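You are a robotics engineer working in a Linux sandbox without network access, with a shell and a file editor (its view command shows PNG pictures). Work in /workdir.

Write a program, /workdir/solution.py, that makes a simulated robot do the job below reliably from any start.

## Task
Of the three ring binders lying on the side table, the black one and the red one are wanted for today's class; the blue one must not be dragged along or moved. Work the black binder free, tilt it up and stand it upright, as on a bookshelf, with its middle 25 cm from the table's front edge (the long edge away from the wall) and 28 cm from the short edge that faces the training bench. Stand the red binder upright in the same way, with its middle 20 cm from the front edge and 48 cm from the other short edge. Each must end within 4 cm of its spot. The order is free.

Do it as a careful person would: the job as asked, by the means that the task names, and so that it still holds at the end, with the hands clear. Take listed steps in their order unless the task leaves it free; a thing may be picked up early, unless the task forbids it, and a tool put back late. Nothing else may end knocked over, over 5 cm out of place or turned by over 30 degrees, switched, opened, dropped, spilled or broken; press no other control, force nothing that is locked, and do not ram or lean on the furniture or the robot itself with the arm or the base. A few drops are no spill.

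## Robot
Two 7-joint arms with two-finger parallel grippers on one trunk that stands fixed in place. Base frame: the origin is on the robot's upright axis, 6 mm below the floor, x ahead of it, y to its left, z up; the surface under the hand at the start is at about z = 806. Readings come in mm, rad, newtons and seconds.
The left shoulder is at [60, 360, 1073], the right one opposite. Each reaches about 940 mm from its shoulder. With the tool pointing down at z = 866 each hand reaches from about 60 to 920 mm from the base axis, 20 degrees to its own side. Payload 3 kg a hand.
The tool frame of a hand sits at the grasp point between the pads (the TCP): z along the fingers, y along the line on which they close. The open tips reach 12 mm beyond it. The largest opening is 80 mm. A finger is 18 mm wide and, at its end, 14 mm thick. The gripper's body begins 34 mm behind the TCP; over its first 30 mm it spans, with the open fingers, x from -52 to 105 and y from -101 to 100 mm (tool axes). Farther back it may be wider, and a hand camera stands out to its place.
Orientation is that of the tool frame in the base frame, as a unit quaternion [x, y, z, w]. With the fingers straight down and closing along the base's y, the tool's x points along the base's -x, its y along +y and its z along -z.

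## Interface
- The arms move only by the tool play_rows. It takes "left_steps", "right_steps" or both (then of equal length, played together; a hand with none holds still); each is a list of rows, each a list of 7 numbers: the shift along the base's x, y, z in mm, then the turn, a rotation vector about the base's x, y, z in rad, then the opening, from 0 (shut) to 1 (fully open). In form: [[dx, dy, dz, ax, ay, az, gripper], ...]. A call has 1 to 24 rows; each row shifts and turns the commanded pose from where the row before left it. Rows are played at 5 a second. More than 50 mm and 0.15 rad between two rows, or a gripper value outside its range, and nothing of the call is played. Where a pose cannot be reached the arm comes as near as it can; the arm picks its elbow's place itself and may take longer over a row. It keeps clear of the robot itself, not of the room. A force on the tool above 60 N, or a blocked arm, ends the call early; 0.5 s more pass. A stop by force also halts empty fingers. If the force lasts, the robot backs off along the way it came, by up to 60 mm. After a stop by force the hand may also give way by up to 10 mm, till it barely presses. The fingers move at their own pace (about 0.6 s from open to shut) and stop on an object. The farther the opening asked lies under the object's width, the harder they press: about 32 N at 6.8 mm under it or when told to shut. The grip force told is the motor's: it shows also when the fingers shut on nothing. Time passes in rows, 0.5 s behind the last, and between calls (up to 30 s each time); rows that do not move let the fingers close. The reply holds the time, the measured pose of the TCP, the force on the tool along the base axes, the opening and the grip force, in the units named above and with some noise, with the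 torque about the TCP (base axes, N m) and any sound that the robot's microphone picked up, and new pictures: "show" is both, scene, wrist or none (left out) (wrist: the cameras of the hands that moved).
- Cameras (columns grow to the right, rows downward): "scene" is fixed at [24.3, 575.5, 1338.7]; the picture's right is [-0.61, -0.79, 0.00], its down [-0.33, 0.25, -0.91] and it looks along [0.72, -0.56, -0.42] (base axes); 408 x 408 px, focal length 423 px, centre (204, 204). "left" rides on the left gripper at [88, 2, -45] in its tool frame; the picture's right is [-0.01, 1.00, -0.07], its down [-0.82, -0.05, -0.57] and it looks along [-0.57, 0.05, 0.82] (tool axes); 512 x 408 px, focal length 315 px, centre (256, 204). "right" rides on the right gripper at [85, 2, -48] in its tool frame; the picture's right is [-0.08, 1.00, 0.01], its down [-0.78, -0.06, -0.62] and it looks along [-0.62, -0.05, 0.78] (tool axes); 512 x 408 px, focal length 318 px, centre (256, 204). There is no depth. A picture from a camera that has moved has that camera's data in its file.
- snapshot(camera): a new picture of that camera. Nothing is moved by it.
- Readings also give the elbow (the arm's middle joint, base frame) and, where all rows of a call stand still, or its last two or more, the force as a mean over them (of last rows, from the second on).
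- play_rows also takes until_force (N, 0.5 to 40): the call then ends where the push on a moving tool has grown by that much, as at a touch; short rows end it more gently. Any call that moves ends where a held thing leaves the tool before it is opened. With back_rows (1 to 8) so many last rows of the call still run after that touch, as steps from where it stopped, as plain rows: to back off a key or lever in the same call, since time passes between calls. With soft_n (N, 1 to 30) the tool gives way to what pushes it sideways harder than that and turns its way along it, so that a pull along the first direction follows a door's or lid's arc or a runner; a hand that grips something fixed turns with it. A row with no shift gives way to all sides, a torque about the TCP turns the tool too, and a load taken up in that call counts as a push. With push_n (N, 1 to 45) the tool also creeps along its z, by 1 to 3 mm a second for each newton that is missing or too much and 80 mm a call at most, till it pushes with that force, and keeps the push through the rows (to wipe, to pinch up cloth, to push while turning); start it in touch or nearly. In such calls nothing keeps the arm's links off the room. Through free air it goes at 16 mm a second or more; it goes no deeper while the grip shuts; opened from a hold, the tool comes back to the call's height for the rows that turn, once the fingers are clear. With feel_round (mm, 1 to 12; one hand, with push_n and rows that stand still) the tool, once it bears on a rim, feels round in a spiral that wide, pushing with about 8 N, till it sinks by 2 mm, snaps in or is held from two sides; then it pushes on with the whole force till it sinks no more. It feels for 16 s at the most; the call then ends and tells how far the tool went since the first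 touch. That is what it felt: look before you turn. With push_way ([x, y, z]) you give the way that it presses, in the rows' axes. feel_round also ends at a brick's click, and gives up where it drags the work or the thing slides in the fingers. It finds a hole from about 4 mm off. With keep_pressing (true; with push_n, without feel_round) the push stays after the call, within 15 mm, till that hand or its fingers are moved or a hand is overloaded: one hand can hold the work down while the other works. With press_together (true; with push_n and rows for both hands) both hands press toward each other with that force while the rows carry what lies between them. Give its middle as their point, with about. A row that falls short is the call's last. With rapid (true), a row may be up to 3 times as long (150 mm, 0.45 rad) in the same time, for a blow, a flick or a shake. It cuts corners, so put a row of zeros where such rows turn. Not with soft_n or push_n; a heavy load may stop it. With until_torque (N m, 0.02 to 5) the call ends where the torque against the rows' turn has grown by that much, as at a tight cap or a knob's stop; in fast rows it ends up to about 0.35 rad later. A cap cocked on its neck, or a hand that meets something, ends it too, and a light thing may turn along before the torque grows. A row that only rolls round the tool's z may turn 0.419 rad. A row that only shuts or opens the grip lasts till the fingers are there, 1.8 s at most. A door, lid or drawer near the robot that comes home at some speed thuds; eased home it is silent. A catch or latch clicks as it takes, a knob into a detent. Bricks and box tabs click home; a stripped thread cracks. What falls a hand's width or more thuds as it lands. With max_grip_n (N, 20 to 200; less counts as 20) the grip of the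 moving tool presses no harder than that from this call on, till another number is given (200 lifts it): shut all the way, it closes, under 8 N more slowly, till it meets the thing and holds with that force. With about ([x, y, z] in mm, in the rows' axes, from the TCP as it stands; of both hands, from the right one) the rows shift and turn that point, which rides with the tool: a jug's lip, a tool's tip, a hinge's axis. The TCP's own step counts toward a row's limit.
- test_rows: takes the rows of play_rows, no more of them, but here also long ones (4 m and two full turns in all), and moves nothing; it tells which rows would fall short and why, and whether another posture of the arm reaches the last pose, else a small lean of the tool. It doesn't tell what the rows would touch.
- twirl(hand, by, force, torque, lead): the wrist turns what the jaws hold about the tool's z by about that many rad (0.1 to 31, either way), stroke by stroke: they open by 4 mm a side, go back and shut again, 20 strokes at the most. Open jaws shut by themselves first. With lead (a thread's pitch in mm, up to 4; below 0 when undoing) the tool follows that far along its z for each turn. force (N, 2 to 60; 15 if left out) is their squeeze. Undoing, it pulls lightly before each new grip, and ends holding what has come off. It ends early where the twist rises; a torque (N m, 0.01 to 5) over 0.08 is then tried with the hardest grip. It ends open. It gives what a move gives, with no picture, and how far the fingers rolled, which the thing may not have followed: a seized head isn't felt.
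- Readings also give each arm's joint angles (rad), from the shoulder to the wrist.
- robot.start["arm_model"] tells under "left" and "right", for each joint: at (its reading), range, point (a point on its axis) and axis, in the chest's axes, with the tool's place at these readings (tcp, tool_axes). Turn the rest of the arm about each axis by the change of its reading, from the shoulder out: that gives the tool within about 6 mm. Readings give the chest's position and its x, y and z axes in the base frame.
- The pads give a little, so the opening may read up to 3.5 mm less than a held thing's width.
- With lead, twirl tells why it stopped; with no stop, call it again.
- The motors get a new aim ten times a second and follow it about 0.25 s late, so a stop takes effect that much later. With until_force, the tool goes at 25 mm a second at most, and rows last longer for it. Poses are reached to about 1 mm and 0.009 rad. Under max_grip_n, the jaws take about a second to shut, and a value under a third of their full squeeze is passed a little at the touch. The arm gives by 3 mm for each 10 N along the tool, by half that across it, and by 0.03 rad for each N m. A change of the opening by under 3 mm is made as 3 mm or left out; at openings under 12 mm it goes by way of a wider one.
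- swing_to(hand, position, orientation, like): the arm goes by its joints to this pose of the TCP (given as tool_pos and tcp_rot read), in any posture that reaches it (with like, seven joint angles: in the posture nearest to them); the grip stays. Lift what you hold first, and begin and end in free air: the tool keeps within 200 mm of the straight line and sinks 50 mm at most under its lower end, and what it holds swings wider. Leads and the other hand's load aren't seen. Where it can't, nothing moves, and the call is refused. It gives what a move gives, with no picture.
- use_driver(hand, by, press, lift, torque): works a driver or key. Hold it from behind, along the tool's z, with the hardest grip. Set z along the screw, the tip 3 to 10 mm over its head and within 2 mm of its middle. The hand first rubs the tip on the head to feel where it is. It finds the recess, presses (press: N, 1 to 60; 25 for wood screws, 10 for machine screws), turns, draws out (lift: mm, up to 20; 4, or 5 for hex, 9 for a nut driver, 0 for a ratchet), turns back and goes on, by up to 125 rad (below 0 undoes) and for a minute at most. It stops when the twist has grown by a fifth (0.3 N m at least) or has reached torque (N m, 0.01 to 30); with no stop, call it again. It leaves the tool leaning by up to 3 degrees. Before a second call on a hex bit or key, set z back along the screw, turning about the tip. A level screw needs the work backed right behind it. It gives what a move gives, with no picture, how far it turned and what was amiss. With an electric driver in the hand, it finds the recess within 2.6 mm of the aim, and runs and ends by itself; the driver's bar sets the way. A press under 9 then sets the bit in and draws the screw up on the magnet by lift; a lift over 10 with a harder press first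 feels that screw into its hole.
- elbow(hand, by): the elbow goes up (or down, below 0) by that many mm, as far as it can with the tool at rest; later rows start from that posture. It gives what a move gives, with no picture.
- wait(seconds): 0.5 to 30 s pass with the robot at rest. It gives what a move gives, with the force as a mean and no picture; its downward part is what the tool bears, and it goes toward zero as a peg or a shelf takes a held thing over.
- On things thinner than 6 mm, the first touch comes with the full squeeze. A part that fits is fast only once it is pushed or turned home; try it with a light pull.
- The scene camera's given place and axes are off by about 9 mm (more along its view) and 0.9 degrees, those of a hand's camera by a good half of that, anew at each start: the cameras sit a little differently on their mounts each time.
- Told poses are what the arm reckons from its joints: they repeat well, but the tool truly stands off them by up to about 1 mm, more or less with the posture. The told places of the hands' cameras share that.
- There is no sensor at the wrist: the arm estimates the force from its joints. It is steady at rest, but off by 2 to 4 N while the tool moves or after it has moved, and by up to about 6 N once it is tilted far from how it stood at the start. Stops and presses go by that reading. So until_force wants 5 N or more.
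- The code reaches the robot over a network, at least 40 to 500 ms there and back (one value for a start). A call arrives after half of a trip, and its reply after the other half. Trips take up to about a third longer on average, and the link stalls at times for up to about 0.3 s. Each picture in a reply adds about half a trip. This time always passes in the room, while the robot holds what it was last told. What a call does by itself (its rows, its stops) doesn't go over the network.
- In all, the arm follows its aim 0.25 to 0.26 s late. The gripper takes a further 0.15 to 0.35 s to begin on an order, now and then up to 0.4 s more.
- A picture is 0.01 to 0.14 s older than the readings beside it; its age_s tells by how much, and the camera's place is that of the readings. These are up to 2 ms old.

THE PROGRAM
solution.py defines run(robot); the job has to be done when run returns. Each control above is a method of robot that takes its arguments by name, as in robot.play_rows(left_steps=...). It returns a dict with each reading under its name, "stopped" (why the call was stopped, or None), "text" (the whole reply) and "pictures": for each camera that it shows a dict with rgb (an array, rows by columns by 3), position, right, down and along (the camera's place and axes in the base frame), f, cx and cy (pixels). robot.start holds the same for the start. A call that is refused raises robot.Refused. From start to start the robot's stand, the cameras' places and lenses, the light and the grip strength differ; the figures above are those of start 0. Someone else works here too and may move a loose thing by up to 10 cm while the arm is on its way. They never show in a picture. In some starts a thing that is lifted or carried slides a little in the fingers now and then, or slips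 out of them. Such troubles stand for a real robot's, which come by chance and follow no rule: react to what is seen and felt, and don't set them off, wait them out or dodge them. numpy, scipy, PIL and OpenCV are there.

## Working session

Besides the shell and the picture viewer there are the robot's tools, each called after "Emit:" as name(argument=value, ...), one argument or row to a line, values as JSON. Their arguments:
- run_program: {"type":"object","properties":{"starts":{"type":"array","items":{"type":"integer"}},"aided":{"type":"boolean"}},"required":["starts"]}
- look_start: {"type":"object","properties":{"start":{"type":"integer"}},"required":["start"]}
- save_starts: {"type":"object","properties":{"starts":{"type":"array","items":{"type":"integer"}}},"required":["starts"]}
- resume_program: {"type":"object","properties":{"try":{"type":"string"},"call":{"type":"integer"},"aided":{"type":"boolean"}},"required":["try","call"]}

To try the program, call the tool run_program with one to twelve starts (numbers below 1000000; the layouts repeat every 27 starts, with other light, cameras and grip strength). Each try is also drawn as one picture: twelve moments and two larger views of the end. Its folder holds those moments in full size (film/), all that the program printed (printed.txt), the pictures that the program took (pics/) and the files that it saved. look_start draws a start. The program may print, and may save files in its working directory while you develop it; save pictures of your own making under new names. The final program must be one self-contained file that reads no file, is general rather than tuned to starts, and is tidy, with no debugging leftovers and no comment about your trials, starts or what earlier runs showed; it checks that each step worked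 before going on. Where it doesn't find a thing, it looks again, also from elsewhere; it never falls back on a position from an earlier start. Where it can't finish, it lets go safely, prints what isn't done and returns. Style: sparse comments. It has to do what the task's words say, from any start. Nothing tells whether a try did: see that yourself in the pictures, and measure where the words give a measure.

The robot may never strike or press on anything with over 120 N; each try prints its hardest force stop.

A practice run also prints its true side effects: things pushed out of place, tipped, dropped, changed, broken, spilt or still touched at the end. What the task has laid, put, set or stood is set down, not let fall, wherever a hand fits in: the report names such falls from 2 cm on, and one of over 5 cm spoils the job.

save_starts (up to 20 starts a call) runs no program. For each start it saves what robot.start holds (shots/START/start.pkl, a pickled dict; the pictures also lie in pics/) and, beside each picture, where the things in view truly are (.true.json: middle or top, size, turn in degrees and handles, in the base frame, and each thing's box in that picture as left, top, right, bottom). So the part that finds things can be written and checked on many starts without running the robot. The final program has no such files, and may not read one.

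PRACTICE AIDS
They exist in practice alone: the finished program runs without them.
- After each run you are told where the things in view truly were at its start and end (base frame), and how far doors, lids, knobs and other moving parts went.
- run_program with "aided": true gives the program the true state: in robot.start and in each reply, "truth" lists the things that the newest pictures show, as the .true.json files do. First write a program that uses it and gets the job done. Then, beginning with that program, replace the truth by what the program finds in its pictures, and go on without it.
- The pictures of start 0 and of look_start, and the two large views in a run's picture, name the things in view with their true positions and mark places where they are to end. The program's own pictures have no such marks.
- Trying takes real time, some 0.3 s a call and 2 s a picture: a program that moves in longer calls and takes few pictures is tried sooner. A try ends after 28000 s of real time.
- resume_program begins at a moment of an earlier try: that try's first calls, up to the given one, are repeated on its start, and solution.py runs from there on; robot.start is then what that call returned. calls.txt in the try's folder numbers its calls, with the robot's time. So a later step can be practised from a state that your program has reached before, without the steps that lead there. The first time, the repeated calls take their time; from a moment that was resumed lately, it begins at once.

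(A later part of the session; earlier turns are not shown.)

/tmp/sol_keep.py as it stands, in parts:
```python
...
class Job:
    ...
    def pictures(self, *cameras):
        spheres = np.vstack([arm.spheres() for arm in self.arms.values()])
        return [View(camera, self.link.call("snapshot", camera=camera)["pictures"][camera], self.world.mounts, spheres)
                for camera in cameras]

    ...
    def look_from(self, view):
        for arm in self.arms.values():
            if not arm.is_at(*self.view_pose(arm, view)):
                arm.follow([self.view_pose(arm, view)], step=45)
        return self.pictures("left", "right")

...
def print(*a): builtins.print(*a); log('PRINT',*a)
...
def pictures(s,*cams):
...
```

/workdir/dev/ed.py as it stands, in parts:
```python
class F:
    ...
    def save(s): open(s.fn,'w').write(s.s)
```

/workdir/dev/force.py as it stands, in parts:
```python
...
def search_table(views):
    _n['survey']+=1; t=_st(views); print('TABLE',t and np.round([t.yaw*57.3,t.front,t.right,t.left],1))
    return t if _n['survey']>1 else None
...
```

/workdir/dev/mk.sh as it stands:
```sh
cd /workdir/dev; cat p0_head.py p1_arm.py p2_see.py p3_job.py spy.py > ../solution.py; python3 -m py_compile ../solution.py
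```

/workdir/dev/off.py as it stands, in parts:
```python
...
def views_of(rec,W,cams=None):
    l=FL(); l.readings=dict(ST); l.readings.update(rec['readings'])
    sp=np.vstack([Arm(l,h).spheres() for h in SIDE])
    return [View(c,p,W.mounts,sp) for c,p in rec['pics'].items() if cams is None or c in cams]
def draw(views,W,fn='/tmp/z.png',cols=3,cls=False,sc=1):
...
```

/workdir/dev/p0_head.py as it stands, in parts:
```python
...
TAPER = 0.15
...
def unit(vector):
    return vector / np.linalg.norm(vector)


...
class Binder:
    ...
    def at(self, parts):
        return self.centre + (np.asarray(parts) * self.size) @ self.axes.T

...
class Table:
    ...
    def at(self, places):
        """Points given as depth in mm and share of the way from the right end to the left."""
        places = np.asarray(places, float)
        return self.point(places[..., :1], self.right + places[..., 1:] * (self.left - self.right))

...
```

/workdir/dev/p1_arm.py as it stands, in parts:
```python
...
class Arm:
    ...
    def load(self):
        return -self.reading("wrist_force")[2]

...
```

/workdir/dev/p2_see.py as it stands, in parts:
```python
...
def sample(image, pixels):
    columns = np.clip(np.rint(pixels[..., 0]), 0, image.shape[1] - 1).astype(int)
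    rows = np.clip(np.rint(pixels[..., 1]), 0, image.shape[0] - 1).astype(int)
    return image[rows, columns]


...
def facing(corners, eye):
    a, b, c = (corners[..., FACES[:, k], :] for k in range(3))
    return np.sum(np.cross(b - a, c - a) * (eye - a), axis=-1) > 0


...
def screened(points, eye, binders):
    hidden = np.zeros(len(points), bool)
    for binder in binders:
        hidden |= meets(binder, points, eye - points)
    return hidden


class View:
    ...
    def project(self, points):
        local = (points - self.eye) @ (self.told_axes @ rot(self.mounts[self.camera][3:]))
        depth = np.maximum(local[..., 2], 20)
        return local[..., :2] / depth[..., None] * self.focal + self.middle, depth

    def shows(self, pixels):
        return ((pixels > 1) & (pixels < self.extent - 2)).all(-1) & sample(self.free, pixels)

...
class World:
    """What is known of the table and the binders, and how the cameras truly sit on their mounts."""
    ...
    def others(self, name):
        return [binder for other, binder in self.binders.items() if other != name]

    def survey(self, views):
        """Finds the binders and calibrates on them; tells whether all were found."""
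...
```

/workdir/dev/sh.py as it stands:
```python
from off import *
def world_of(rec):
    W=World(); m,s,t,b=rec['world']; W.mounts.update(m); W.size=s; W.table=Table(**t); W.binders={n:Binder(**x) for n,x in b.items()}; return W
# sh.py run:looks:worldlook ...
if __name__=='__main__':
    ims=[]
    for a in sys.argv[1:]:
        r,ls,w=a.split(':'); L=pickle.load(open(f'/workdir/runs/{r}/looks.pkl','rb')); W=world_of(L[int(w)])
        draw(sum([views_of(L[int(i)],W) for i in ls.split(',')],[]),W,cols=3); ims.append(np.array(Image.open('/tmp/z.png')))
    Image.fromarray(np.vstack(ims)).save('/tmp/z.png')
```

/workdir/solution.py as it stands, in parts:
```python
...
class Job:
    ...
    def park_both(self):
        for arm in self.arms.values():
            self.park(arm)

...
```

View /workdir/runs/030_start213/film.png

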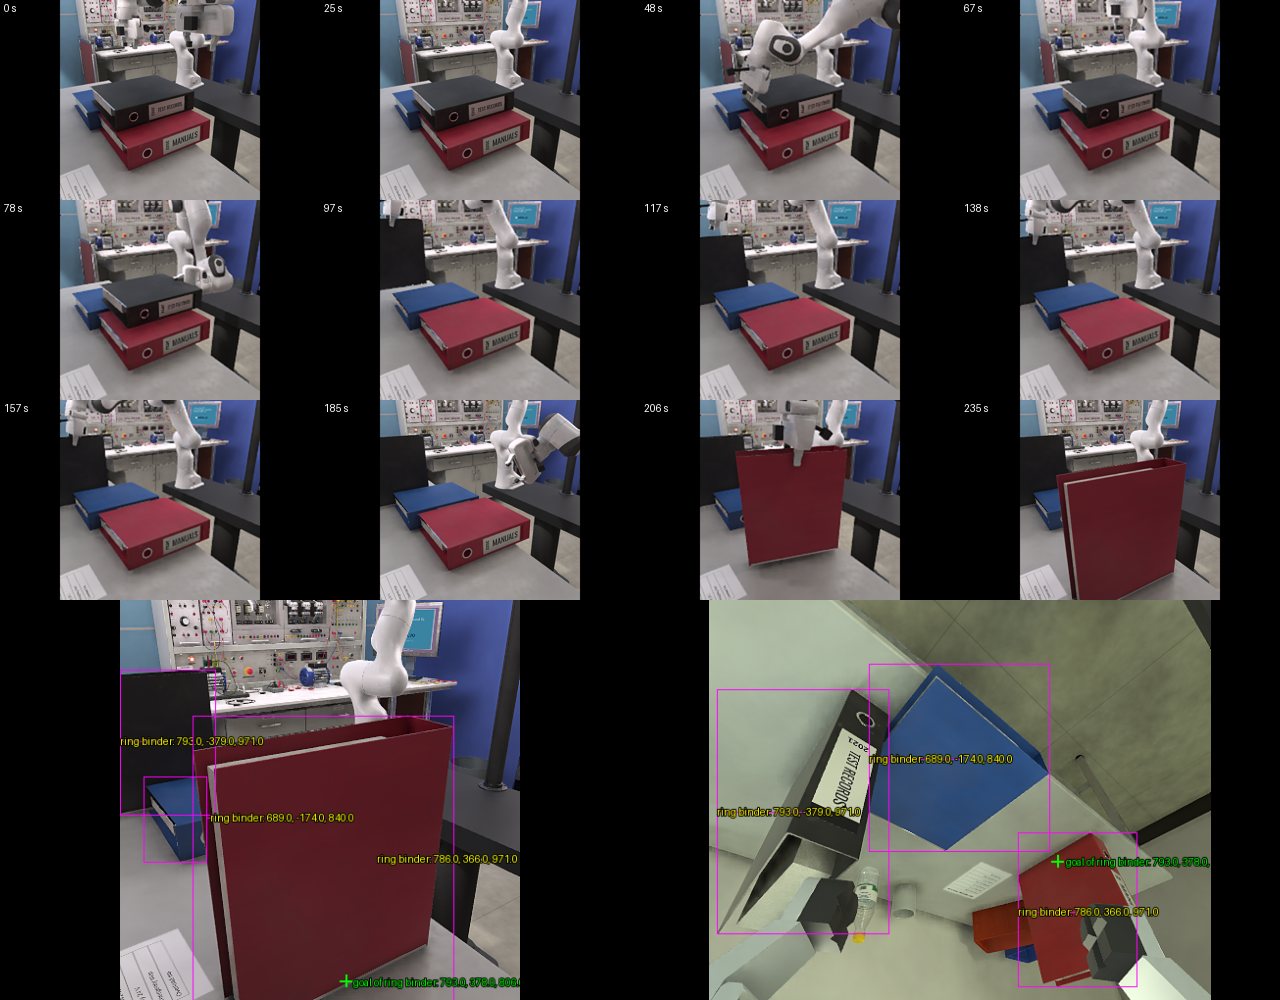

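Emit:
run_program(
  starts=[221,222,223,224,225,226,227,228,229,230,231,232],
)

```text
start 221: the program ran to its end; ended at 165 s after 97 calls; force stops 0; side effects: none; picture: runs/031_start221/film.png
truly, at the start (base frame, mm): ring binder middle [691.0, -14.0, 902.0], turned 86.0 degrees; side table top top [979.0, 77.0, 793.0], turned 178.0 degrees; ring binder middle [705.0, 96.0, 825.0], turned 88.0 degrees; ring binder middle [721.0, -187.0, 825.0], turned 88.0 degrees
truly, at the end (base frame, mm): ring binder middle [837.0, -389.0, 958.0], turned -92.0 degrees; side table top top [979.0, 77.0, 793.0], turned 178.0 degrees; ring binder middle [811.0, 352.0, 958.0], turned -92.0 degrees; ring binder middle [721.0, -187.0, 826.0], turned 88.0 degrees
The black binder stands on its spot.
The red binder stands on its spot.

start 222: the program ran to its end; ended at 29 s after 15 calls; force stops 0; side effects: none; picture: runs/031_start222/film.png
truly, at the start (base frame, mm): ring binder middle [668.0, 179.0, 907.0], turned 96.0 degrees; ring binder middle [628.0, 226.0, 834.0], turned 96.0 degrees; ring binder middle [663.0, -83.0, 834.0], turned 96.0 degrees
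truly, at the end (base frame, mm): ring binder middle [668.0, 179.0, 907.0], turned 96.0 degrees; ring binder middle [628.0, 226.0, 834.0], turned 96.0 degrees; ring binder middle [663.0, -83.0, 834.0], turned 96.0 degrees
Not done: the black binder is not seen standing on its spot.
Not done: the red binder is not seen standing on its spot.

start 223: the program ran to its end; ended at 226 s after 122 calls; force stops 0; side effects: none; picture: runs/031_start223/film.png
truly, at the start (base frame, mm): ring binder middle [656.0, 13.0, 905.0], turned 97.0 degrees; side table top top [913.0, 218.0, 795.0], turned -173.0 degrees; ring binder middle [635.0, 194.0, 828.0], turned 97.0 degrees; ring binder middle [669.0, -92.0, 828.0], turned 97.0 degrees
truly, at the end (base frame, mm): ring binder middle [842.0, -273.0, 954.0], turned -84.0 degrees; side table top top [913.0, 218.0, 795.0], turned -173.0 degrees; ring binder middle [706.0, 466.0, 954.0], turned -84.0 degrees; ring binder middle [669.0, -92.0, 828.0], turned 97.0 degrees
Looking again: the red binder did not get all the way: its weight has gone from the hand.
The black binder stands on its spot.
The red binder stands on its spot.

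start 224: the program ran to its end; ended at 176 s after 96 calls; force stops 0; side effects: none; picture: runs/031_start224/film.png
truly, at the start (base frame, mm): ring binder middle [669.0, 91.0, 894.0], turned 90.0 degrees; ring binder middle [675.0, 140.0, 822.0], turned 90.0 degrees; ring binder middle [716.0, -150.0, 822.0], turned 90.0 degrees
truly, at the end (base frame, mm): ring binder middle [824.0, -341.0, 953.0], turned -89.0 degrees; side table top top [951.0, 140.0, 791.0], turned -180.0 degrees; ring binder middle [775.0, 411.0, 953.0], turned -90.0 degrees; ring binder middle [716.0, -150.0, 822.0], turned 90.0 degrees
The black binder stands on its spot.
The red binder stands on its spot.

start 225: the program ran to its end; ended at 195 s after 98 calls; force stops 0; side effects: none; picture: runs/031_start225/film.png
truly, at the start (base frame, mm): ring binder middle [645.0, 14.0, 915.0], turned 84.0 degrees; side table top top [932.0, 33.0, 802.0], turned 174.0 degrees; ring binder middle [657.0, 65.0, 836.0], turned 84.0 degrees; ring binder middle [664.0, -227.0, 836.0], turned 84.0 degrees
truly, at the end (base frame, mm): ring binder middle [753.0, -433.0, 964.0], turned -96.0 degrees; side table top top [932.0, 33.0, 802.0], turned 174.0 degrees; ring binder middle [783.0, 316.0, 964.0], turned -97.0 degrees; ring binder middle [664.0, -227.0, 836.0], turned 84.0 degrees
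The black binder stands on its spot.
The red binder stands on its spot.

start 226: the program ran to its end; ended at 190 s after 98 calls; force stops 0; side effects: none; picture: runs/031_start226/film.png
truly, at the start (base frame, mm): ring binder middle [685.0, 28.0, 898.0], turned 85.0 degrees; side table top top [971.0, 50.0, 795.0], turned 175.0 degrees; ring binder middle [697.0, 82.0, 826.0], turned 85.0 degrees; ring binder middle [706.0, -216.0, 826.0], turned 85.0 degrees
truly, at the end (base frame, mm): ring binder middle [799.0, -421.0, 959.0], turned -95.0 degrees; side table top top [971.0, 50.0, 795.0], turned 175.0 degrees; ring binder middle [817.0, 332.0, 959.0], turned -95.0 degrees; ring binder middle [706.0, -216.0, 826.0], turned 85.0 degrees
The black binder stands on its spot.
The red binder stands on its spot.

start 227: the program ran to its end; ended at 192 s after 96 calls; force stops 0; side effects: none; picture: runs/031_start227/film.png
truly, at the start (base frame, mm): ring binder middle [631.0, -18.0, 905.0], turned 93.0 degrees; side table top top [900.0, 172.0, 796.0], turned -177.0 degrees; ring binder middle [621.0, 170.0, 828.0], turned 93.0 degrees; ring binder middle [636.0, -121.0, 828.0], turned 93.0 degrees
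truly, at the end (base frame, mm): ring binder middle [798.0, -314.0, 954.0], turned -87.0 degrees; side table top top [900.0, 172.0, 796.0], turned -177.0 degrees; ring binder middle [711.0, 428.0, 954.0], turned -87.0 degrees; ring binder middle [636.0, -121.0, 828.0], turned 93.0 degrees
The black binder stands on its spot.
The red binder stands on its spot.

start 228: the program ran to its end; ended at 170 s after 95 calls; force stops 0; side effects: none; picture: runs/031_start228/film.png
truly, at the start (base frame, mm): ring binder middle [650.0, -20.0, 912.0], turned 92.0 degrees; side table top top [922.0, 163.0, 802.0], turned -178.0 degrees; ring binder middle [643.0, 163.0, 835.0], turned 92.0 degrees; ring binder middle [653.0, -126.0, 835.0], turned 92.0 degrees
truly, at the end (base frame, mm): ring binder middle [812.0, -322.0, 961.0], turned -89.0 degrees; side table top top [922.0, 163.0, 802.0], turned -178.0 degrees; ring binder middle [739.0, 423.0, 961.0], turned -88.0 degrees; ring binder middle [653.0, -126.0, 835.0], turned 92.0 degrees
The black binder stands on its spot.
The red binder stands on its spot.

start 229: the program ran to its end; ended at 195 s after 94 calls; force stops 0; side effects: none; picture: runs/031_start229/film.png
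truly, at the start (base frame, mm): ring binder middle [618.0, -128.0, 919.0], turned 84.0 degrees; side table top top [914.0, 14.0, 809.0], turned 174.0 degrees; ring binder middle [638.0, 57.0, 842.0], turned 84.0 degrees; ring binder middle [607.0, -232.0, 842.0], turned 84.0 degrees
truly, at the end (base frame, mm): ring binder middle [740.0, -447.0, 968.0], turned -96.0 degrees; side table top top [914.0, 14.0, 809.0], turned 174.0 degrees; ring binder middle [769.0, 298.0, 968.0], turned -97.0 degrees; ring binder middle [607.0, -232.0, 842.0], turned 84.0 degrees
The black binder stands on its spot.
The red binder stands on its spot.

start 230: the program ran to its end; ended at 213 s after 101 calls; force stops 0; side effects: none; picture: runs/031_start230/film.png
truly, at the start (base frame, mm): ring binder middle [637.0, 25.0, 914.0], turned 86.0 degrees; side table top top [928.0, 104.0, 807.0], turned 176.0 degrees; ring binder middle [654.0, 135.0, 839.0], turned 86.0 degrees; ring binder middle [659.0, -150.0, 839.0], turned 86.0 degrees
truly, at the end (base frame, mm): ring binder middle [769.0, -357.0, 972.0], turned -94.0 degrees; side table top top [928.0, 104.0, 807.0], turned 176.0 degrees; ring binder middle [774.0, 383.0, 972.0], turned -95.0 degrees; ring binder middle [659.0, -149.0, 839.0], turned 86.0 degrees
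The black binder stands on its spot.
The red binder stands on its spot.

start 231: the program ran to its end; ended at 176 s after 94 calls; force stops 0; side effects: none; picture: runs/031_start231/film.png
truly, at the start (base frame, mm): ring binder middle [645.0, -10.0, 919.0], turned 93.0 degrees; side table top top [916.0, 179.0, 810.0], turned -177.0 degrees; ring binder middle [637.0, 175.0, 843.0], turned 93.0 degrees; ring binder middle [651.0, -115.0, 843.0], turned 93.0 degrees
truly, at the end (base frame, mm): ring binder middle [813.0, -308.0, 969.0], turned -87.0 degrees; side table top top [916.0, 179.0, 810.0], turned -177.0 degrees; ring binder middle [730.0, 434.0, 969.0], turned -88.0 degrees; ring binder middle [650.0, -115.0, 843.0], turned 93.0 degrees
The black binder stands on its spot.
The red binder stands on its spot.

start 232: the program ran to its end; ended at 184 s after 100 calls; force stops 0; side effects: none; picture: runs/031_start232/film.png
truly, at the start (base frame, mm): ring binder middle [668.0, 82.0, 904.0], turned 86.0 degrees; side table top top [951.0, 111.0, 800.0], turned 176.0 degrees; ring binder middle [676.0, 130.0, 832.0], turned 86.0 degrees; ring binder middle [697.0, -161.0, 832.0], turned 86.0 degrees
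truly, at the end (base frame, mm): ring binder middle [791.0, -360.0, 961.0], turned -95.0 degrees; side table top top [951.0, 111.0, 800.0], turned 176.0 degrees; ring binder middle [792.0, 390.0, 961.0], turned -93.0 degrees; ring binder middle [697.0, -161.0, 832.0], turned 86.0 degrees
The black binder stands on its spot.
The red binder stands on its spot.
```

Emit:
run_program(
  starts=[233,234,235,104729,250007,318665,424243,555555,612346,777781,865433,999983],
)

```text
start 233: the program ran to its end; ended at 295 s after 161 calls; force stops 0; side effects: none; picture: runs/032_start233/film.png
truly, at the start (base frame, mm): ring binder middle [659.0, -36.0, 907.0], turned 85.0 degrees; side table top top [951.0, 32.0, 793.0], turned 174.0 degrees; ring binder middle [678.0, 69.0, 827.0], turned 84.0 degrees; ring binder middle [684.0, -230.0, 827.0], turned 84.0 degrees
truly, at the end (base frame, mm): ring binder middle [780.0, -440.0, 958.0], turned -96.0 degrees; side table top top [951.0, 32.0, 793.0], turned 174.0 degrees; ring binder middle [802.0, 309.0, 958.0], turned -96.0 degrees; ring binder middle [683.0, -230.0, 827.0], turned 84.0 degrees
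Looking again: the black binder has moved.
Looking again: the red binder has moved.
The black binder stands on its spot.
The red binder stands on its spot.

start 234: the program ran to its end; ended at 182 s after 104 calls; force stops 0; side effects: none; picture: runs/032_start234/film.png
truly, at the start (base frame, mm): ring binder middle [672.0, 1.0, 903.0], turned 83.0 degrees; side table top top [958.0, 19.0, 791.0], turned 174.0 degrees; ring binder middle [683.0, 52.0, 825.0], turned 84.0 degrees; ring binder middle [682.0, -222.0, 825.0], turned 84.0 degrees
truly, at the end (base frame, mm): ring binder middle [781.0, -430.0, 953.0], turned -96.0 degrees; side table top top [958.0, 19.0, 791.0], turned 174.0 degrees; ring binder middle [816.0, 305.0, 953.0], turned -96.0 degrees; ring binder middle [682.0, -222.0, 825.0], turned 84.0 degrees
The black binder stands on its spot.
The red binder stands on its spot.

start 235: the program ran to its end; ended at 273 s after 164 calls; force stops 0; side effects: none; picture: runs/032_start235/film.png
truly, at the start (base frame, mm): ring binder middle [630.0, -18.0, 909.0], turned 93.0 degrees; side table top top [901.0, 168.0, 800.0], turned -178.0 degrees; ring binder middle [622.0, 169.0, 833.0], turned 92.0 degrees; ring binder middle [634.0, -122.0, 833.0], turned 92.0 degrees
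truly, at the end (base frame, mm): ring binder middle [797.0, -316.0, 959.0], turned -88.0 degrees; side table top top [901.0, 168.0, 800.0], turned -178.0 degrees; ring binder middle [713.0, 426.0, 959.0], turned -88.0 degrees; ring binder middle [634.0, -122.0, 833.0], turned 92.0 degrees
Looking again: the red binder did not get all the way: its weight has gone from the hand.
Looking again: the red binder did not get all the way: its weight has gone from the hand.
Looking again: the red binder did not get all the way: its weight has gone from the hand.
The black binder stands on its spot.
The red binder stands on its spot.

start 104729: the program ran to its end; ended at 240 s after 117 calls; force stops 0; side effects: none; picture: runs/032_start104729/film.png
truly, at the start (base frame, mm): ring binder middle [668.0, -7.0, 909.0], turned 92.0 degrees; side table top top [939.0, 183.0, 799.0], turned -178.0 degrees; ring binder middle [660.0, 180.0, 832.0], turned 92.0 degrees; ring binder middle [672.0, -107.0, 832.0], turned 92.0 degrees
truly, at the end (base frame, mm): ring binder middle [834.0, -301.0, 958.0], turned -89.0 degrees; side table top top [939.0, 183.0, 799.0], turned -178.0 degrees; ring binder middle [750.0, 448.0, 958.0], turned -87.0 degrees; ring binder middle [671.0, -107.0, 832.0], turned 93.0 degrees
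Looking again: the red binder did not get all the way: its weight has gone from the hand.
The black binder stands on its spot.
The red binder stands on its spot.

start 250007: the program ran to its end; ended at 194 s after 95 calls; force stops 0; side effects: none; picture: runs/032_start250007/film.png
truly, at the start (base frame, mm): ring binder middle [636.0, 27.0, 914.0], turned 86.0 degrees; side table top top [928.0, 104.0, 807.0], turned 176.0 degrees; ring binder middle [654.0, 136.0, 839.0], turned 86.0 degrees; ring binder middle [659.0, -148.0, 839.0], turned 86.0 degrees
truly, at the end (base frame, mm): ring binder middle [769.0, -357.0, 972.0], turned -94.0 degrees; side table top top [928.0, 104.0, 807.0], turned 176.0 degrees; ring binder middle [770.0, 382.0, 972.0], turned -94.0 degrees; ring binder middle [659.0, -148.0, 839.0], turned 86.0 degrees
The black binder stands on its spot.
The red binder stands on its spot.

start 318665: the program ran to its end; ended at 169 s after 95 calls; force stops 0; side effects: none; picture: runs/032_start318665/film.png
truly, at the start (base frame, mm): ring binder middle [631.0, -16.0, 905.0], turned 93.0 degrees; side table top top [900.0, 173.0, 796.0], turned -177.0 degrees; ring binder middle [621.0, 167.0, 828.0], turned 93.0 degrees; ring binder middle [636.0, -120.0, 828.0], turned 93.0 degrees
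truly, at the end (base frame, mm): ring binder middle [801.0, -313.0, 954.0], turned -87.0 degrees; side table top top [900.0, 173.0, 796.0], turned -177.0 degrees; ring binder middle [712.0, 429.0, 954.0], turned -87.0 degrees; ring binder middle [635.0, -120.0, 828.0], turned 93.0 degrees
The black binder stands on its spot.
The red binder stands on its spot.

start 424243: the program ran to its end; ended at 196 s after 119 calls; force stops 0; side effects: none; picture: runs/032_start424243/film.png
truly, at the start (base frame, mm): ring binder middle [630.0, -19.0, 909.0], turned 92.0 degrees; side table top top [901.0, 168.0, 800.0], turned -178.0 degrees; ring binder middle [622.0, 165.0, 833.0], turned 92.0 degrees; ring binder middle [634.0, -122.0, 833.0], turned 92.0 degrees
truly, at the end (base frame, mm): ring binder middle [794.0, -317.0, 959.0], turned -88.0 degrees; side table top top [901.0, 168.0, 800.0], turned -178.0 degrees; ring binder middle [712.0, 431.0, 959.0], turned -88.0 degrees; ring binder middle [633.0, -122.0, 833.0], turned 93.0 degrees
Looking again: the red binder did not get all the way: its weight has gone from the hand.
The black binder stands on its spot.
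The red binder stands on its spot.

start 555555: the program ran to its end; ended at 190 s after 99 calls; force stops 0; side effects: none; picture: runs/032_start555555/film.png
truly, at the start (base frame, mm): ring binder middle [628.0, 114.0, 900.0], turned 94.0 degrees; side table top top [905.0, 231.0, 794.0], turned -176.0 degrees; ring binder middle [630.0, 220.0, 826.0], turned 94.0 degrees; ring binder middle [676.0, -59.0, 826.0], turned 94.0 degrees
truly, at the end (base frame, mm): ring binder middle [815.0, -247.0, 959.0], turned -86.0 degrees; side table top top [905.0, 231.0, 794.0], turned -176.0 degrees; ring binder middle [710.0, 483.0, 959.0], turned -86.0 degrees; ring binder middle [676.0, -59.0, 826.0], turned 94.0 degrees
The black binder stands on its spot.
The red binder stands on its spot.

start 612346: the program ran to its end; ended at 209 s after 100 calls; force stops 0; side effects: none; picture: runs/032_start612346/film.png
truly, at the start (base frame, mm): ring binder middle [618.0, -133.0, 918.0], turned 84.0 degrees; side table top top [914.0, 14.0, 809.0], turned 174.0 degrees; ring binder middle [638.0, 53.0, 842.0], turned 84.0 degrees; ring binder middle [606.0, -234.0, 842.0], turned 84.0 degrees
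truly, at the end (base frame, mm): ring binder middle [735.0, -450.0, 968.0], turned -97.0 degrees; side table top top [914.0, 14.0, 809.0], turned 174.0 degrees; ring binder middle [765.0, 298.0, 968.0], turned -97.0 degrees; ring binder middle [606.0, -234.0, 842.0], turned 84.0 degrees
The black binder stands on its spot.
The red binder stands on its spot.

start 777781: the program ran to its end; ended at 181 s after 96 calls; force stops 0; side effects: none; picture: runs/032_start777781/film.png
truly, at the start (base frame, mm): ring binder middle [630.0, -19.0, 909.0], turned 92.0 degrees; side table top top [901.0, 168.0, 800.0], turned -178.0 degrees; ring binder middle [622.0, 165.0, 833.0], turned 92.0 degrees; ring binder middle [634.0, -123.0, 833.0], turned 92.0 degrees
truly, at the end (base frame, mm): ring binder middle [794.0, -322.0, 959.0], turned -88.0 degrees; side table top top [901.0, 168.0, 800.0], turned -178.0 degrees; ring binder middle [718.0, 416.0, 959.0], turned -88.0 degrees; ring binder middle [634.0, -123.0, 833.0], turned 92.0 degrees
The black binder stands on its spot.
The red binder stands on its spot.

start 865433: the program ran to its end; ended at 171 s after 96 calls; force stops 0; side effects: none; picture: runs/032_start865433/film.png
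truly, at the start (base frame, mm): ring binder middle [673.0, 74.0, 910.0], turned 93.0 degrees; side table top top [942.0, 186.0, 803.0], turned -177.0 degrees; ring binder middle [667.0, 185.0, 835.0], turned 93.0 degrees; ring binder middle [681.0, -105.0, 835.0], turned 93.0 degrees
truly, at the end (base frame, mm): ring binder middle [839.0, -294.0, 958.0], turned -87.0 degrees; side table top top [942.0, 186.0, 803.0], turned -177.0 degrees; ring binder middle [746.0, 640.0, 958.0], turned -87.0 degrees; ring binder middle [680.0, -105.0, 835.0], turned 93.0 degrees
The black binder stands on its spot.
The red binder stands on its spot.

start 999983: the program ran to its end; ended at 183 s after 99 calls; force stops 0; side effects: none; picture: runs/032_start999983/film.png
truly, at the start (base frame, mm): ring binder middle [632.0, -22.0, 905.0], turned 93.0 degrees; side table top top [900.0, 173.0, 796.0], turned -177.0 degrees; ring binder middle [621.0, 167.0, 828.0], turned 93.0 degrees; ring binder middle [636.0, -123.0, 828.0], turned 93.0 degrees
truly, at the end (base frame, mm): ring binder middle [797.0, -314.0, 955.0], turned -88.0 degrees; side table top top [900.0, 173.0, 796.0], turned -177.0 degrees; ring binder middle [712.0, 430.0, 955.0], turned -87.0 degrees; ring binder middle [636.0, -123.0, 828.0], turned 93.0 degrees
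The black binder stands on its spot.
The red binder stands on its spot.
```

```bash
cd /workdir/dev; ls ../runs/031_start222/pics | head -20; cat > only.py <<'E'


def run(robot):
    job=Job(robot)
    for v in ("end","flank","front"): job.look_from(v)
    job.park_both(); job.pictures("scene")
    for v in ("park","outer end","aside","high"): job.look_from(v)
    pickle.dump(_looks,open('looks.pkl','wb'))
E
sh mk.sh; df -h /workdir | tail -1; du -sh /workdir/runs
```

```text
000_left.json
000_left.png
000_right.json
000_right.png
000_scene.json
000_scene.png
004_left.json
004_left.png
005_right.json
005_right.png
009_left.json
009_left.png
010_right.json
010_right.png
014_left.json
014_left.png
015_right.json
015_right.png
019_scene.json
019_scene.png
/dev/vda        252G  7.7G   74G  10% /
6.3G	/workdir/runs
```

Emit:
run_program(
  starts=[222,233,865433],
)

```text
start 222: the program ran to its end; ended at 28 s after 15 calls; force stops 0; side effects: none; picture: runs/033_start222/film.png
truly, at the start (base frame, mm): ring binder middle [668.0, 179.0, 907.0], turned 96.0 degrees; ring binder middle [628.0, 226.0, 834.0], turned 96.0 degrees; ring binder middle [663.0, -83.0, 834.0], turned 96.0 degrees
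truly, at the end (base frame, mm): ring binder middle [668.0, 179.0, 907.0], turned 96.0 degrees; ring binder middle [628.0, 226.0, 834.0], turned 96.0 degrees; ring binder middle [663.0, -83.0, 834.0], turned 96.0 degrees
Not done: the black binder is not seen standing on its spot.
Not done: the red binder is not seen standing on its spot.

start 233: the program ran to its end; ended at 183 s after 96 calls; force stops 0; side effects: none; picture: runs/033_start233/film.png
truly, at the start (base frame, mm): ring binder middle [659.0, -36.0, 907.0], turned 85.0 degrees; side table top top [951.0, 32.0, 793.0], turned 174.0 degrees; ring binder middle [678.0, 69.0, 827.0], turned 84.0 degrees; ring binder middle [684.0, -230.0, 827.0], turned 84.0 degrees
truly, at the end (base frame, mm): ring binder middle [778.0, -443.0, 958.0], turned -97.0 degrees; side table top top [951.0, 32.0, 793.0], turned 174.0 degrees; ring binder middle [803.0, 311.0, 958.0], turned -96.0 degrees; ring binder middle [683.0, -230.0, 827.0], turned 84.0 degrees
The black binder stands on its spot.
The red binder stands on its spot.

start 865433: the program ran to its end; ended at 168 s after 96 calls; force stops 0; side effects: none; picture: runs/033_start865433/film.png
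truly, at the start (base frame, mm): ring binder middle [673.0, 74.0, 910.0], turned 93.0 degrees; side table top top [942.0, 186.0, 803.0], turned -177.0 degrees; ring binder middle [667.0, 185.0, 835.0], turned 93.0 degrees; ring binder middle [681.0, -105.0, 835.0], turned 93.0 degrees
truly, at the end (base frame, mm): ring binder middle [839.0, -294.0, 958.0], turned -87.0 degrees; side table top top [942.0, 186.0, 803.0], turned -177.0 degrees; ring binder middle [756.0, 444.0, 958.0], turned -88.0 degrees; ring binder middle [681.0, -105.0, 835.0], turned 93.0 degrees
The black binder stands on its spot.
The red binder stands on its spot.
```

```bash
cd /workdir/dev; python3 ev.py 033 | cut -c1-200; grep -h "SEE\|PRINT" ../runs/033_start222/log.txt | head; grep -h -B3 "has moved" ../runs/033_start233/log.txt | cut -c1-150
```

```text
222 444(-115,429) 281(-103,-261) touch  ag 0.75 hm 1.00 pulls 0 Not done: the black binder is not seen standing on its spot. Not done: the red binder is not seen standing on its spot.
233 19( -3,-19) 11( -6, -9) touch -1.3,-0.8 ag 0.73 hm 0.85 pulls 1
865433  8( -6, -4)  3( -0, -3) touch -2.7,-1.1 ag 0.70 hm 0.86 pulls 1
SEE locate black True 0.00 -> 0.75 [670.4 174.7 901. ] [ 0.1  0.3 96.6] []
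SEE locate red True 0.00 -> 0.77 [625.9 227.3 826.1] [2.  0.1 6.4] []
SEE locate blue True 0.00 -> 0.91 [660.  -82.2 836.6] [-10.2 179.6  -0.1] []
PRINT Not done: the black binder is not seen standing on its spot.
PRINT Not done: the red binder is not seen standing on its spot.
```

```bash
cd /workdir/dev; cat ../runs/032_start865433/pics/004_left.json; echo; cat > conv.py <<'E'
# builds survey.pkl (the survey's pictures) for a run, from looks.pkl or from pics/ with a like run's readings
from off import *
import json,os,copy
ref=pickle.load(open('/workdir/runs/033_start222/looks.pkl','rb'))
os.makedirs('/workdir/dev/sv',exist_ok=True)
for d in sorted(glob.glob('/workdir/runs/0[2-9]*_start*')):
    out='/workdir/dev/sv/'+d.split('/')[-1]+'.pkl'
    if os.path.exists(out): continue
    if os.path.exists(d+'/looks.pkl'):
        L=pickle.load(open(d+'/looks.pkl','rb'))
        if [list(r['pics']) for r in L[:4]]!=[['left','right']]*3+[['scene']]: print('skip',d); continue
        L=L[:4] if L[-1]['world'][2] else L
    else:
        L=copy.deepcopy(ref[:4]); fs=sorted(glob.glob(d+'/pics/*.png'))[3:10]
        for r in L:
            for c,p in r['pics'].items():
                f=fs.pop(0); assert c in f; j=json.load(open(f[:-4]+'.json'))
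                p['rgb']=np.array(Image.open(f).convert('RGB'))
                for k in ('position','right','down','along'): p[k]=np.array(j[k])
                for k in ('f','cx','cy'): p[k]=j[k]
    pickle.dump(L,open(out,'wb'))
E
python3 conv.py | tail -3; ls sv | wc -l
```

```text
skip /workdir/runs/021_start159
skip /workdir/runs/021_start160
skip /workdir/runs/021_start161
0cat: ../runs/032_start865433/pics/004_left.json: No such file or directory
Traceback (most recent call last):
  File "/workdir/dev/conv.py", line 17, in <module>
    f=fs.pop(0); assert c in f; j=json.load(open(f[:-4]+'.json'))
IndexError: pop from empty list
```

```bash
cd /workdir/dev; ls ../runs/032_start865433/pics | head -30; ls -d ../runs/022*; ls ../runs/022*/; cat ../runs/031_start222/pics/004_left.json; head -20 ../runs/032_start865433/calls.txt | cut -c1-120
```

```text
000_left.json
000_left.png
000_right.json
000_right.png
000_scene.json
000_scene.png
003_left.json
003_left.png
005_right.json
005_right.png
009_left.json
009_left.png
010_right.json
010_right.png
014_left.json
014_left.png
015_right.json
015_right.png
018_scene.json
018_scene.png
022_scene.json
022_scene.png
023_right.json
023_right.png
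031_scene.json
031_scene.png
032_left.json
032_left.png
033_right.json
033_right.png
../runs/022_start157
calls.txt
film
film.png
pics
printed.txt
solution.py
{"position": [550.0, 639.7, 1300.0], "right": [0.0215, 0.9943, 0.1044], "down": [0.9632, -0.0486, 0.2644], "along": [0.268, 0.0949, -0.9587], "f": 289.1, "cx": 256.0, "cy": 204.0, "age_s": 0.039}1 2.2 s play_rows
2 5.0 s play_rows
3 5.1 s snapshot
4 5.2 s snapshot
5 9.0 s play_rows
6 12.2 s play_rows
7 12.3 s snapshot
8 12.5 s snapshot
9 15.3 s play_rows
10 18.1 s play_rows
11 18.2 s snapshot
12 18.3 s snapshot
13 20.4 s swing_to
14 22.4 s swing_to
15 22.5 s snapshot
16 36.6 s swing_to
17 38.1 s play_rows
18 38.2 s snapshot
19 38.3 s snapshot
20 42.0 s play_rows
```

```bash
cd /workdir/dev; sed -i "s#    if os.path.exists(out): continue#    if os.path.exists(out) or '022_' in d: continue#" conv.py; python3 conv.py | grep -c skip; ls sv | wc -l
cat > sv.py <<'E'
from off import *
def load(a): 
    import os
    return pickle.load(open(a if os.path.exists(a) else f'/workdir/dev/sv/{a}.pkl','rb'))
if __name__=='__main__':
    ims=[]
    for a in sys.argv[1:]:
        a,idx=a.split(':'); L=load(a); W=World(); V=sum([views_of(r,W) for r in L[:4]],[])
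        W.table=search_table({v.camera:v for v in V[:2]}); print(W.table); print(W.survey(V),W.table,W.size)
        draw([V[int(i)] for i in idx.split(',')],W,cols=3); ims.append(np.array(Image.open('/tmp/z.png')))
    Image.fromarray(np.vstack(ims)).save('/tmp/z.png')
E
python3 sv.py 032_start865433:0,1,6 031_start222:2,3,4,5,6,0
```

```text
18
0Traceback (most recent call last):
  File "/workdir/dev/conv.py", line 17, in <module>
    f=fs.pop(0); assert c in f; j=json.load(open(f[:-4]+'.json'))
                        ^^^^^^
AssertionError
Traceback (most recent call last):
  File "/workdir/dev/sv.py", line 8, in <module>
    a,idx=a.split(':'); L=load(a); W=World(); V=sum([views_of(r,W) for r in L[:4]],[])
                          ~~~~^^^
  File "/workdir/dev/sv.py", line 4, in load
    return pickle.load(open(a if os.path.exists(a) else f'/workdir/dev/sv/{a}.pkl','rb'))
                       ~~~~^^^^^^^^^^^^^^^^^^^^^^^^^^^^^^^^^^^^^^^^^^^^^^^^^^^^^^^^^^^^^
FileNotFoundError: [Errno 2] No such file or directory: '/workdir/dev/sv/032_start865433.pkl'
```

View /tmp/z.png

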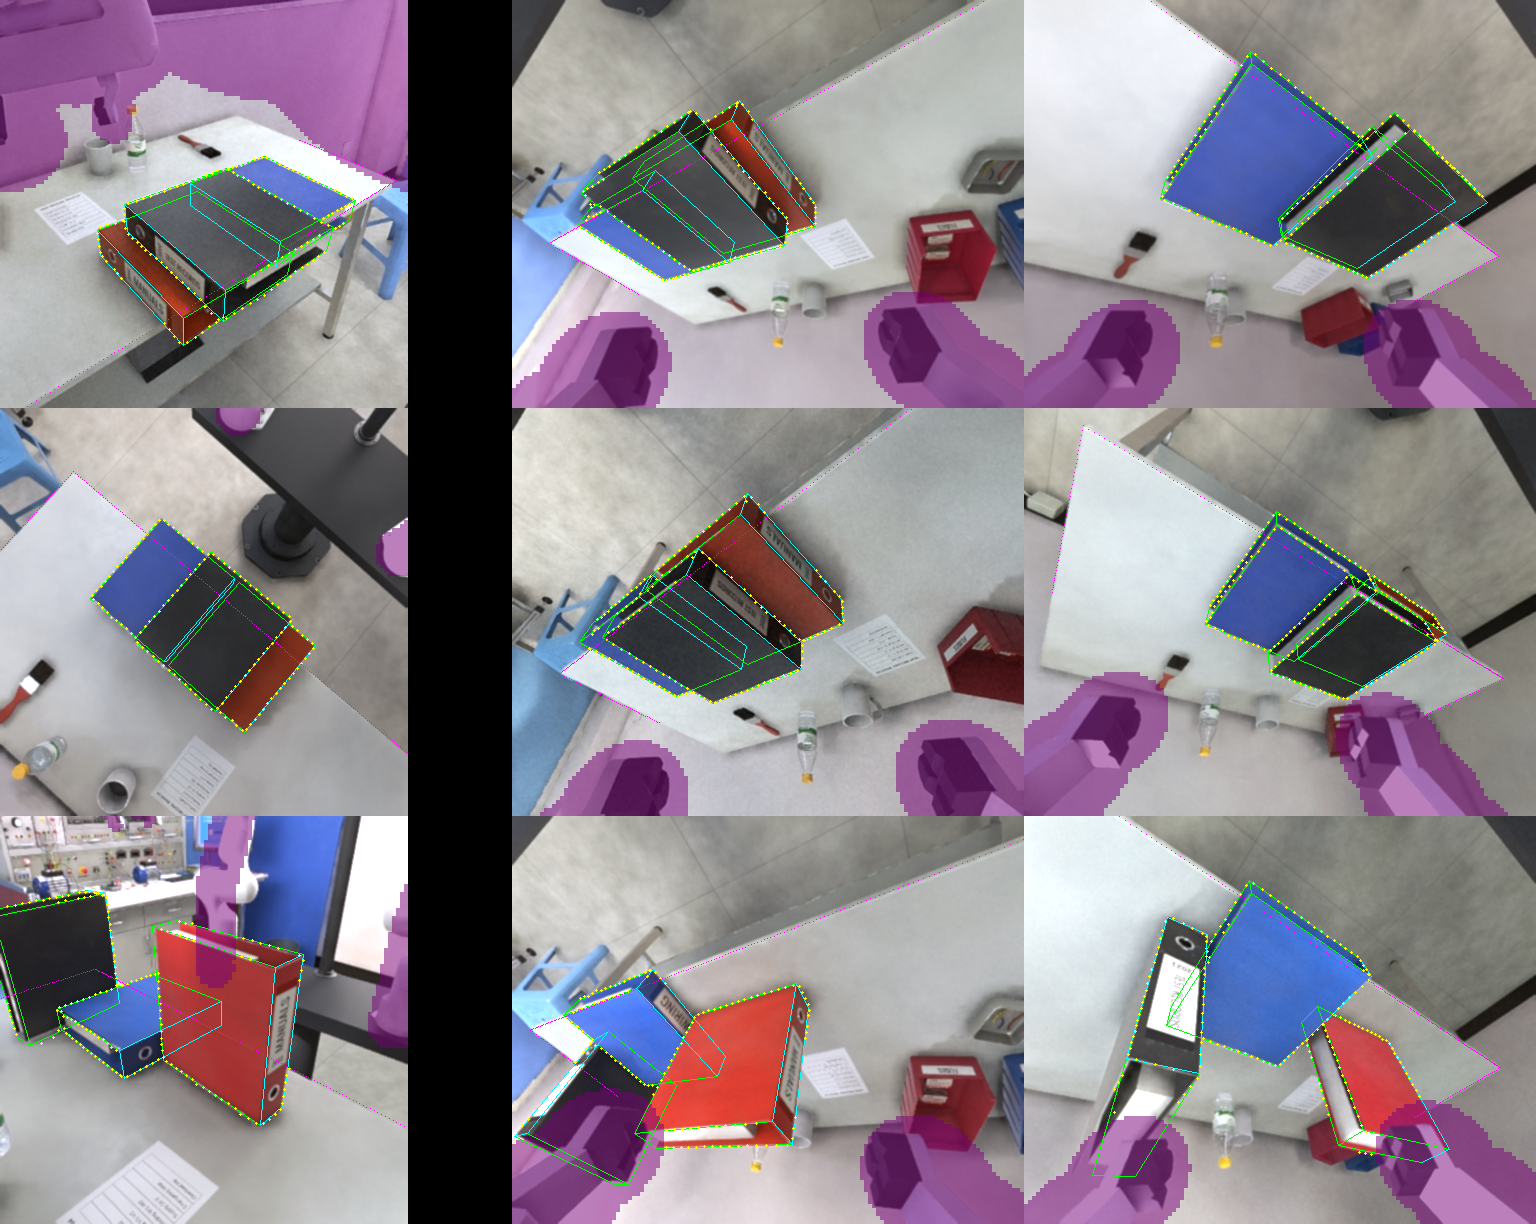

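```bash
cd /workdir/dev; sed -i "s#or '022_' in d#or d.split('/')[-1]<'024'#" conv.py; python3 conv.py | grep -c skip; ls sv | wc -l; python3 sv.py 032_start865433:0,1,6 031_start222:2,3,4,5,6,0
```

```text
8
99
Table(height=800.0, yaw=np.float64(0.04363323129985824), front=np.float64(574.0), right=np.float64(-605.0), left=np.float64(1090.0))
True Table(height=np.float64(806.489462991484), yaw=np.float64(0.04530687017816917), front=np.float64(576.0392620471176), right=np.float64(-606.0632034760895), left=np.float64(1086.6248473534745)) [308.  275.7  73.6]
Table(height=800.0, yaw=np.float64(0.10471975511965978), front=np.float64(541.0), right=np.float64(-605.0), left=np.float64(895.0))
True Table(height=np.float64(802.99148576564), yaw=np.float64(0.1118628315701181), front=np.float64(544.604114616439), right=np.float64(-605.3407741977445), left=np.float64(893.642347903316)) [302.1 300.   70. ]
```

View /tmp/z.png

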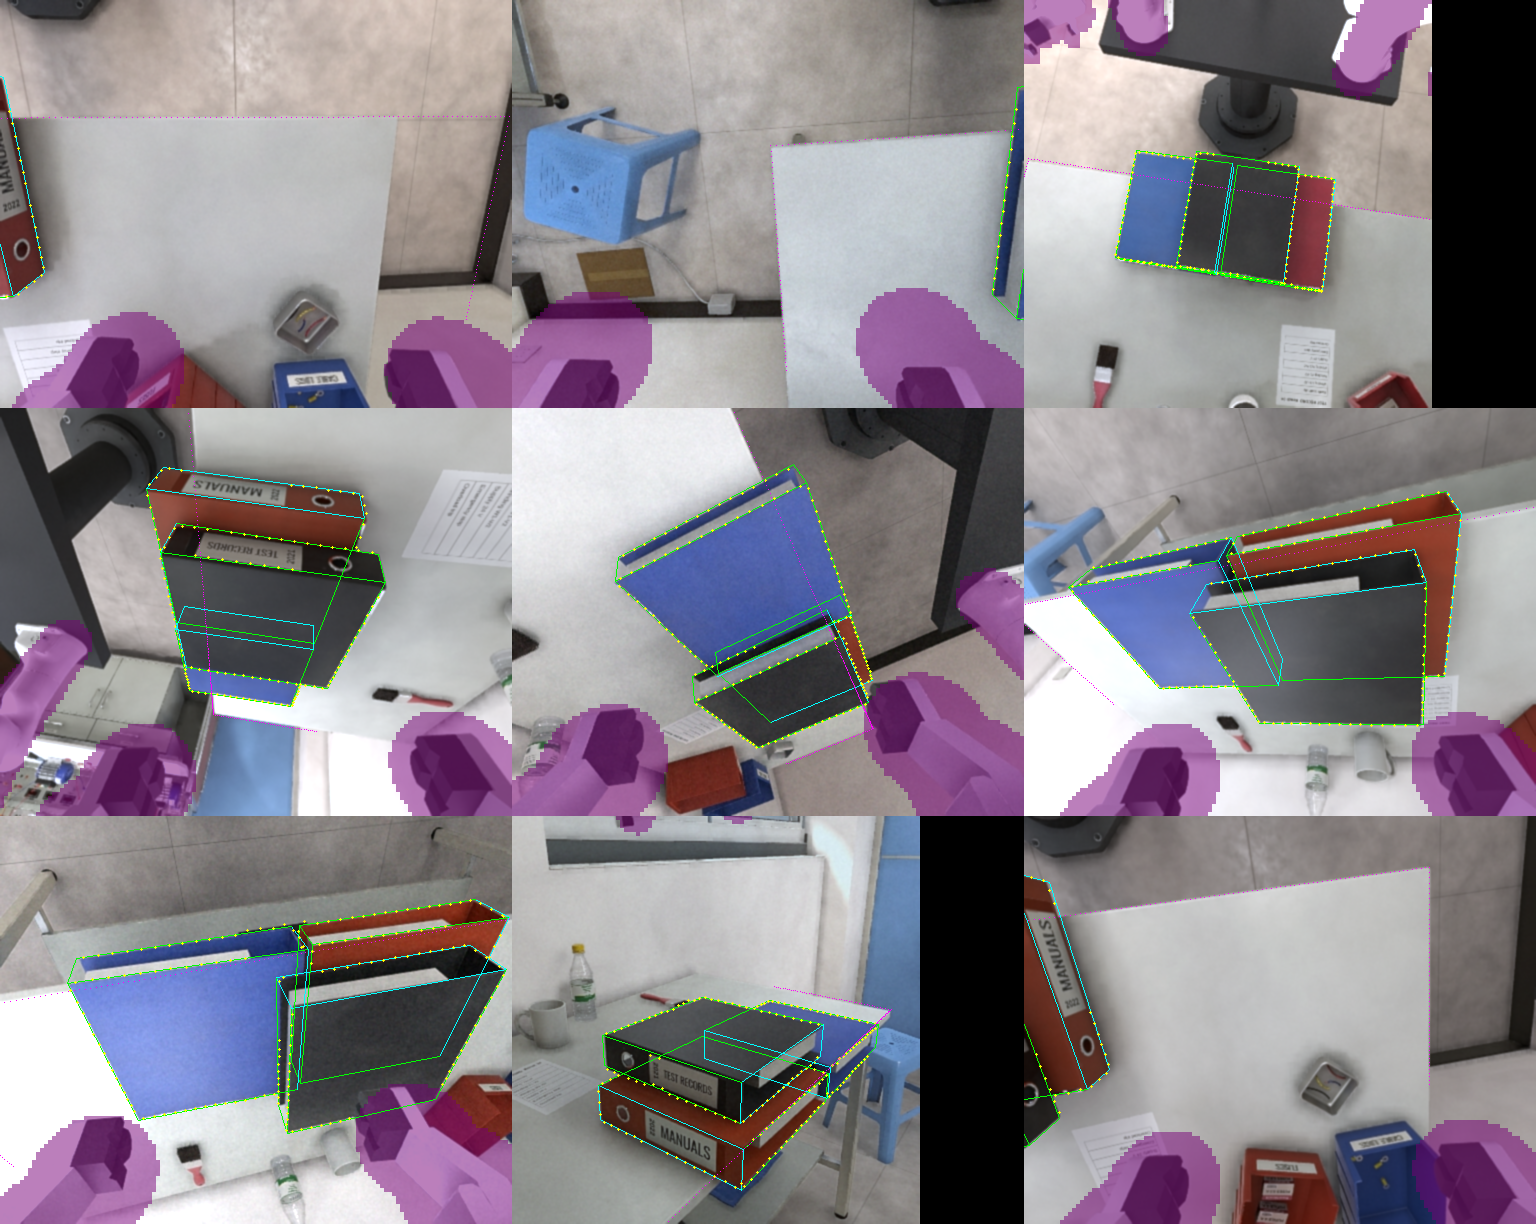

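```bash
cd /workdir/dev; cat p0_head.py p1_arm.py p2_see.py p3_job.py spy.py only.py > ../solution.py
cat > faces.py <<'E'
from sh import *
def face_maps(views,name,binder,others):
    lengthwise, through = np.meshgrid(np.linspace(-0.49, 0.49, 50), np.linspace(-0.45, 0.45, 12))
    out=np.zeros((4,3)+through.shape)
    for view in views:
        for face in range(4):
            if not facing(binder.corners, view.eye)[face]: continue
            parts = np.dstack([lengthwise, lengthwise, through]).reshape(-1, 3); parts[:, face // 2] = face % 2 - 0.5
            parts[:,2]=0.5-(0.5-parts[:,2])*(1-TAPER*(0.5-parts[:,1]))
            points = binder.at(parts); pixels = view.project(points)[0]
            seen = (view.shows(pixels) & ~screened(points, view.eye, others)).reshape(through.shape)
            slant = abs(unit(view.eye - points.mean(0)) @ binder.axes[:, face // 2])
            out[face]+=slant**2*seen*np.array([seen,1-sample(view.colour[name],pixels).reshape(through.shape),sample(view.rgb,pixels).min(1).reshape(through.shape)])
    return out
rows=[]
for d in sorted(glob.glob('/workdir/runs/02[78]_start*'))[:20]:
    L=pickle.load(open(d+'/looks.pkl','rb')); W=world_of(L[4]); V=sum([views_of(r,W) for r in L[:4]],[]); row=[]
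    for n,k in (('black',1),('black',2),('red',1)):
        m=face_maps(V,n,W.binders[n],W.others(n))
        for f in (0,2,3):
            im=np.dstack([np.clip(m[f,k]/(m[f,0]+1e-9),0,1)]*3); im[m[f,0]==0]=(0,0,.6); row.append(np.pad(im,((1,1),(2,2),(0,0)),constant_values=.5))
    rows.append(np.hstack(row))
im=Image.fromarray((np.vstack(rows)*255).astype(np.uint8)); im.resize((im.width*3,im.height*3),0).save('/tmp/f.png')
E
python3 faces.py
```

```text
(no output)
```

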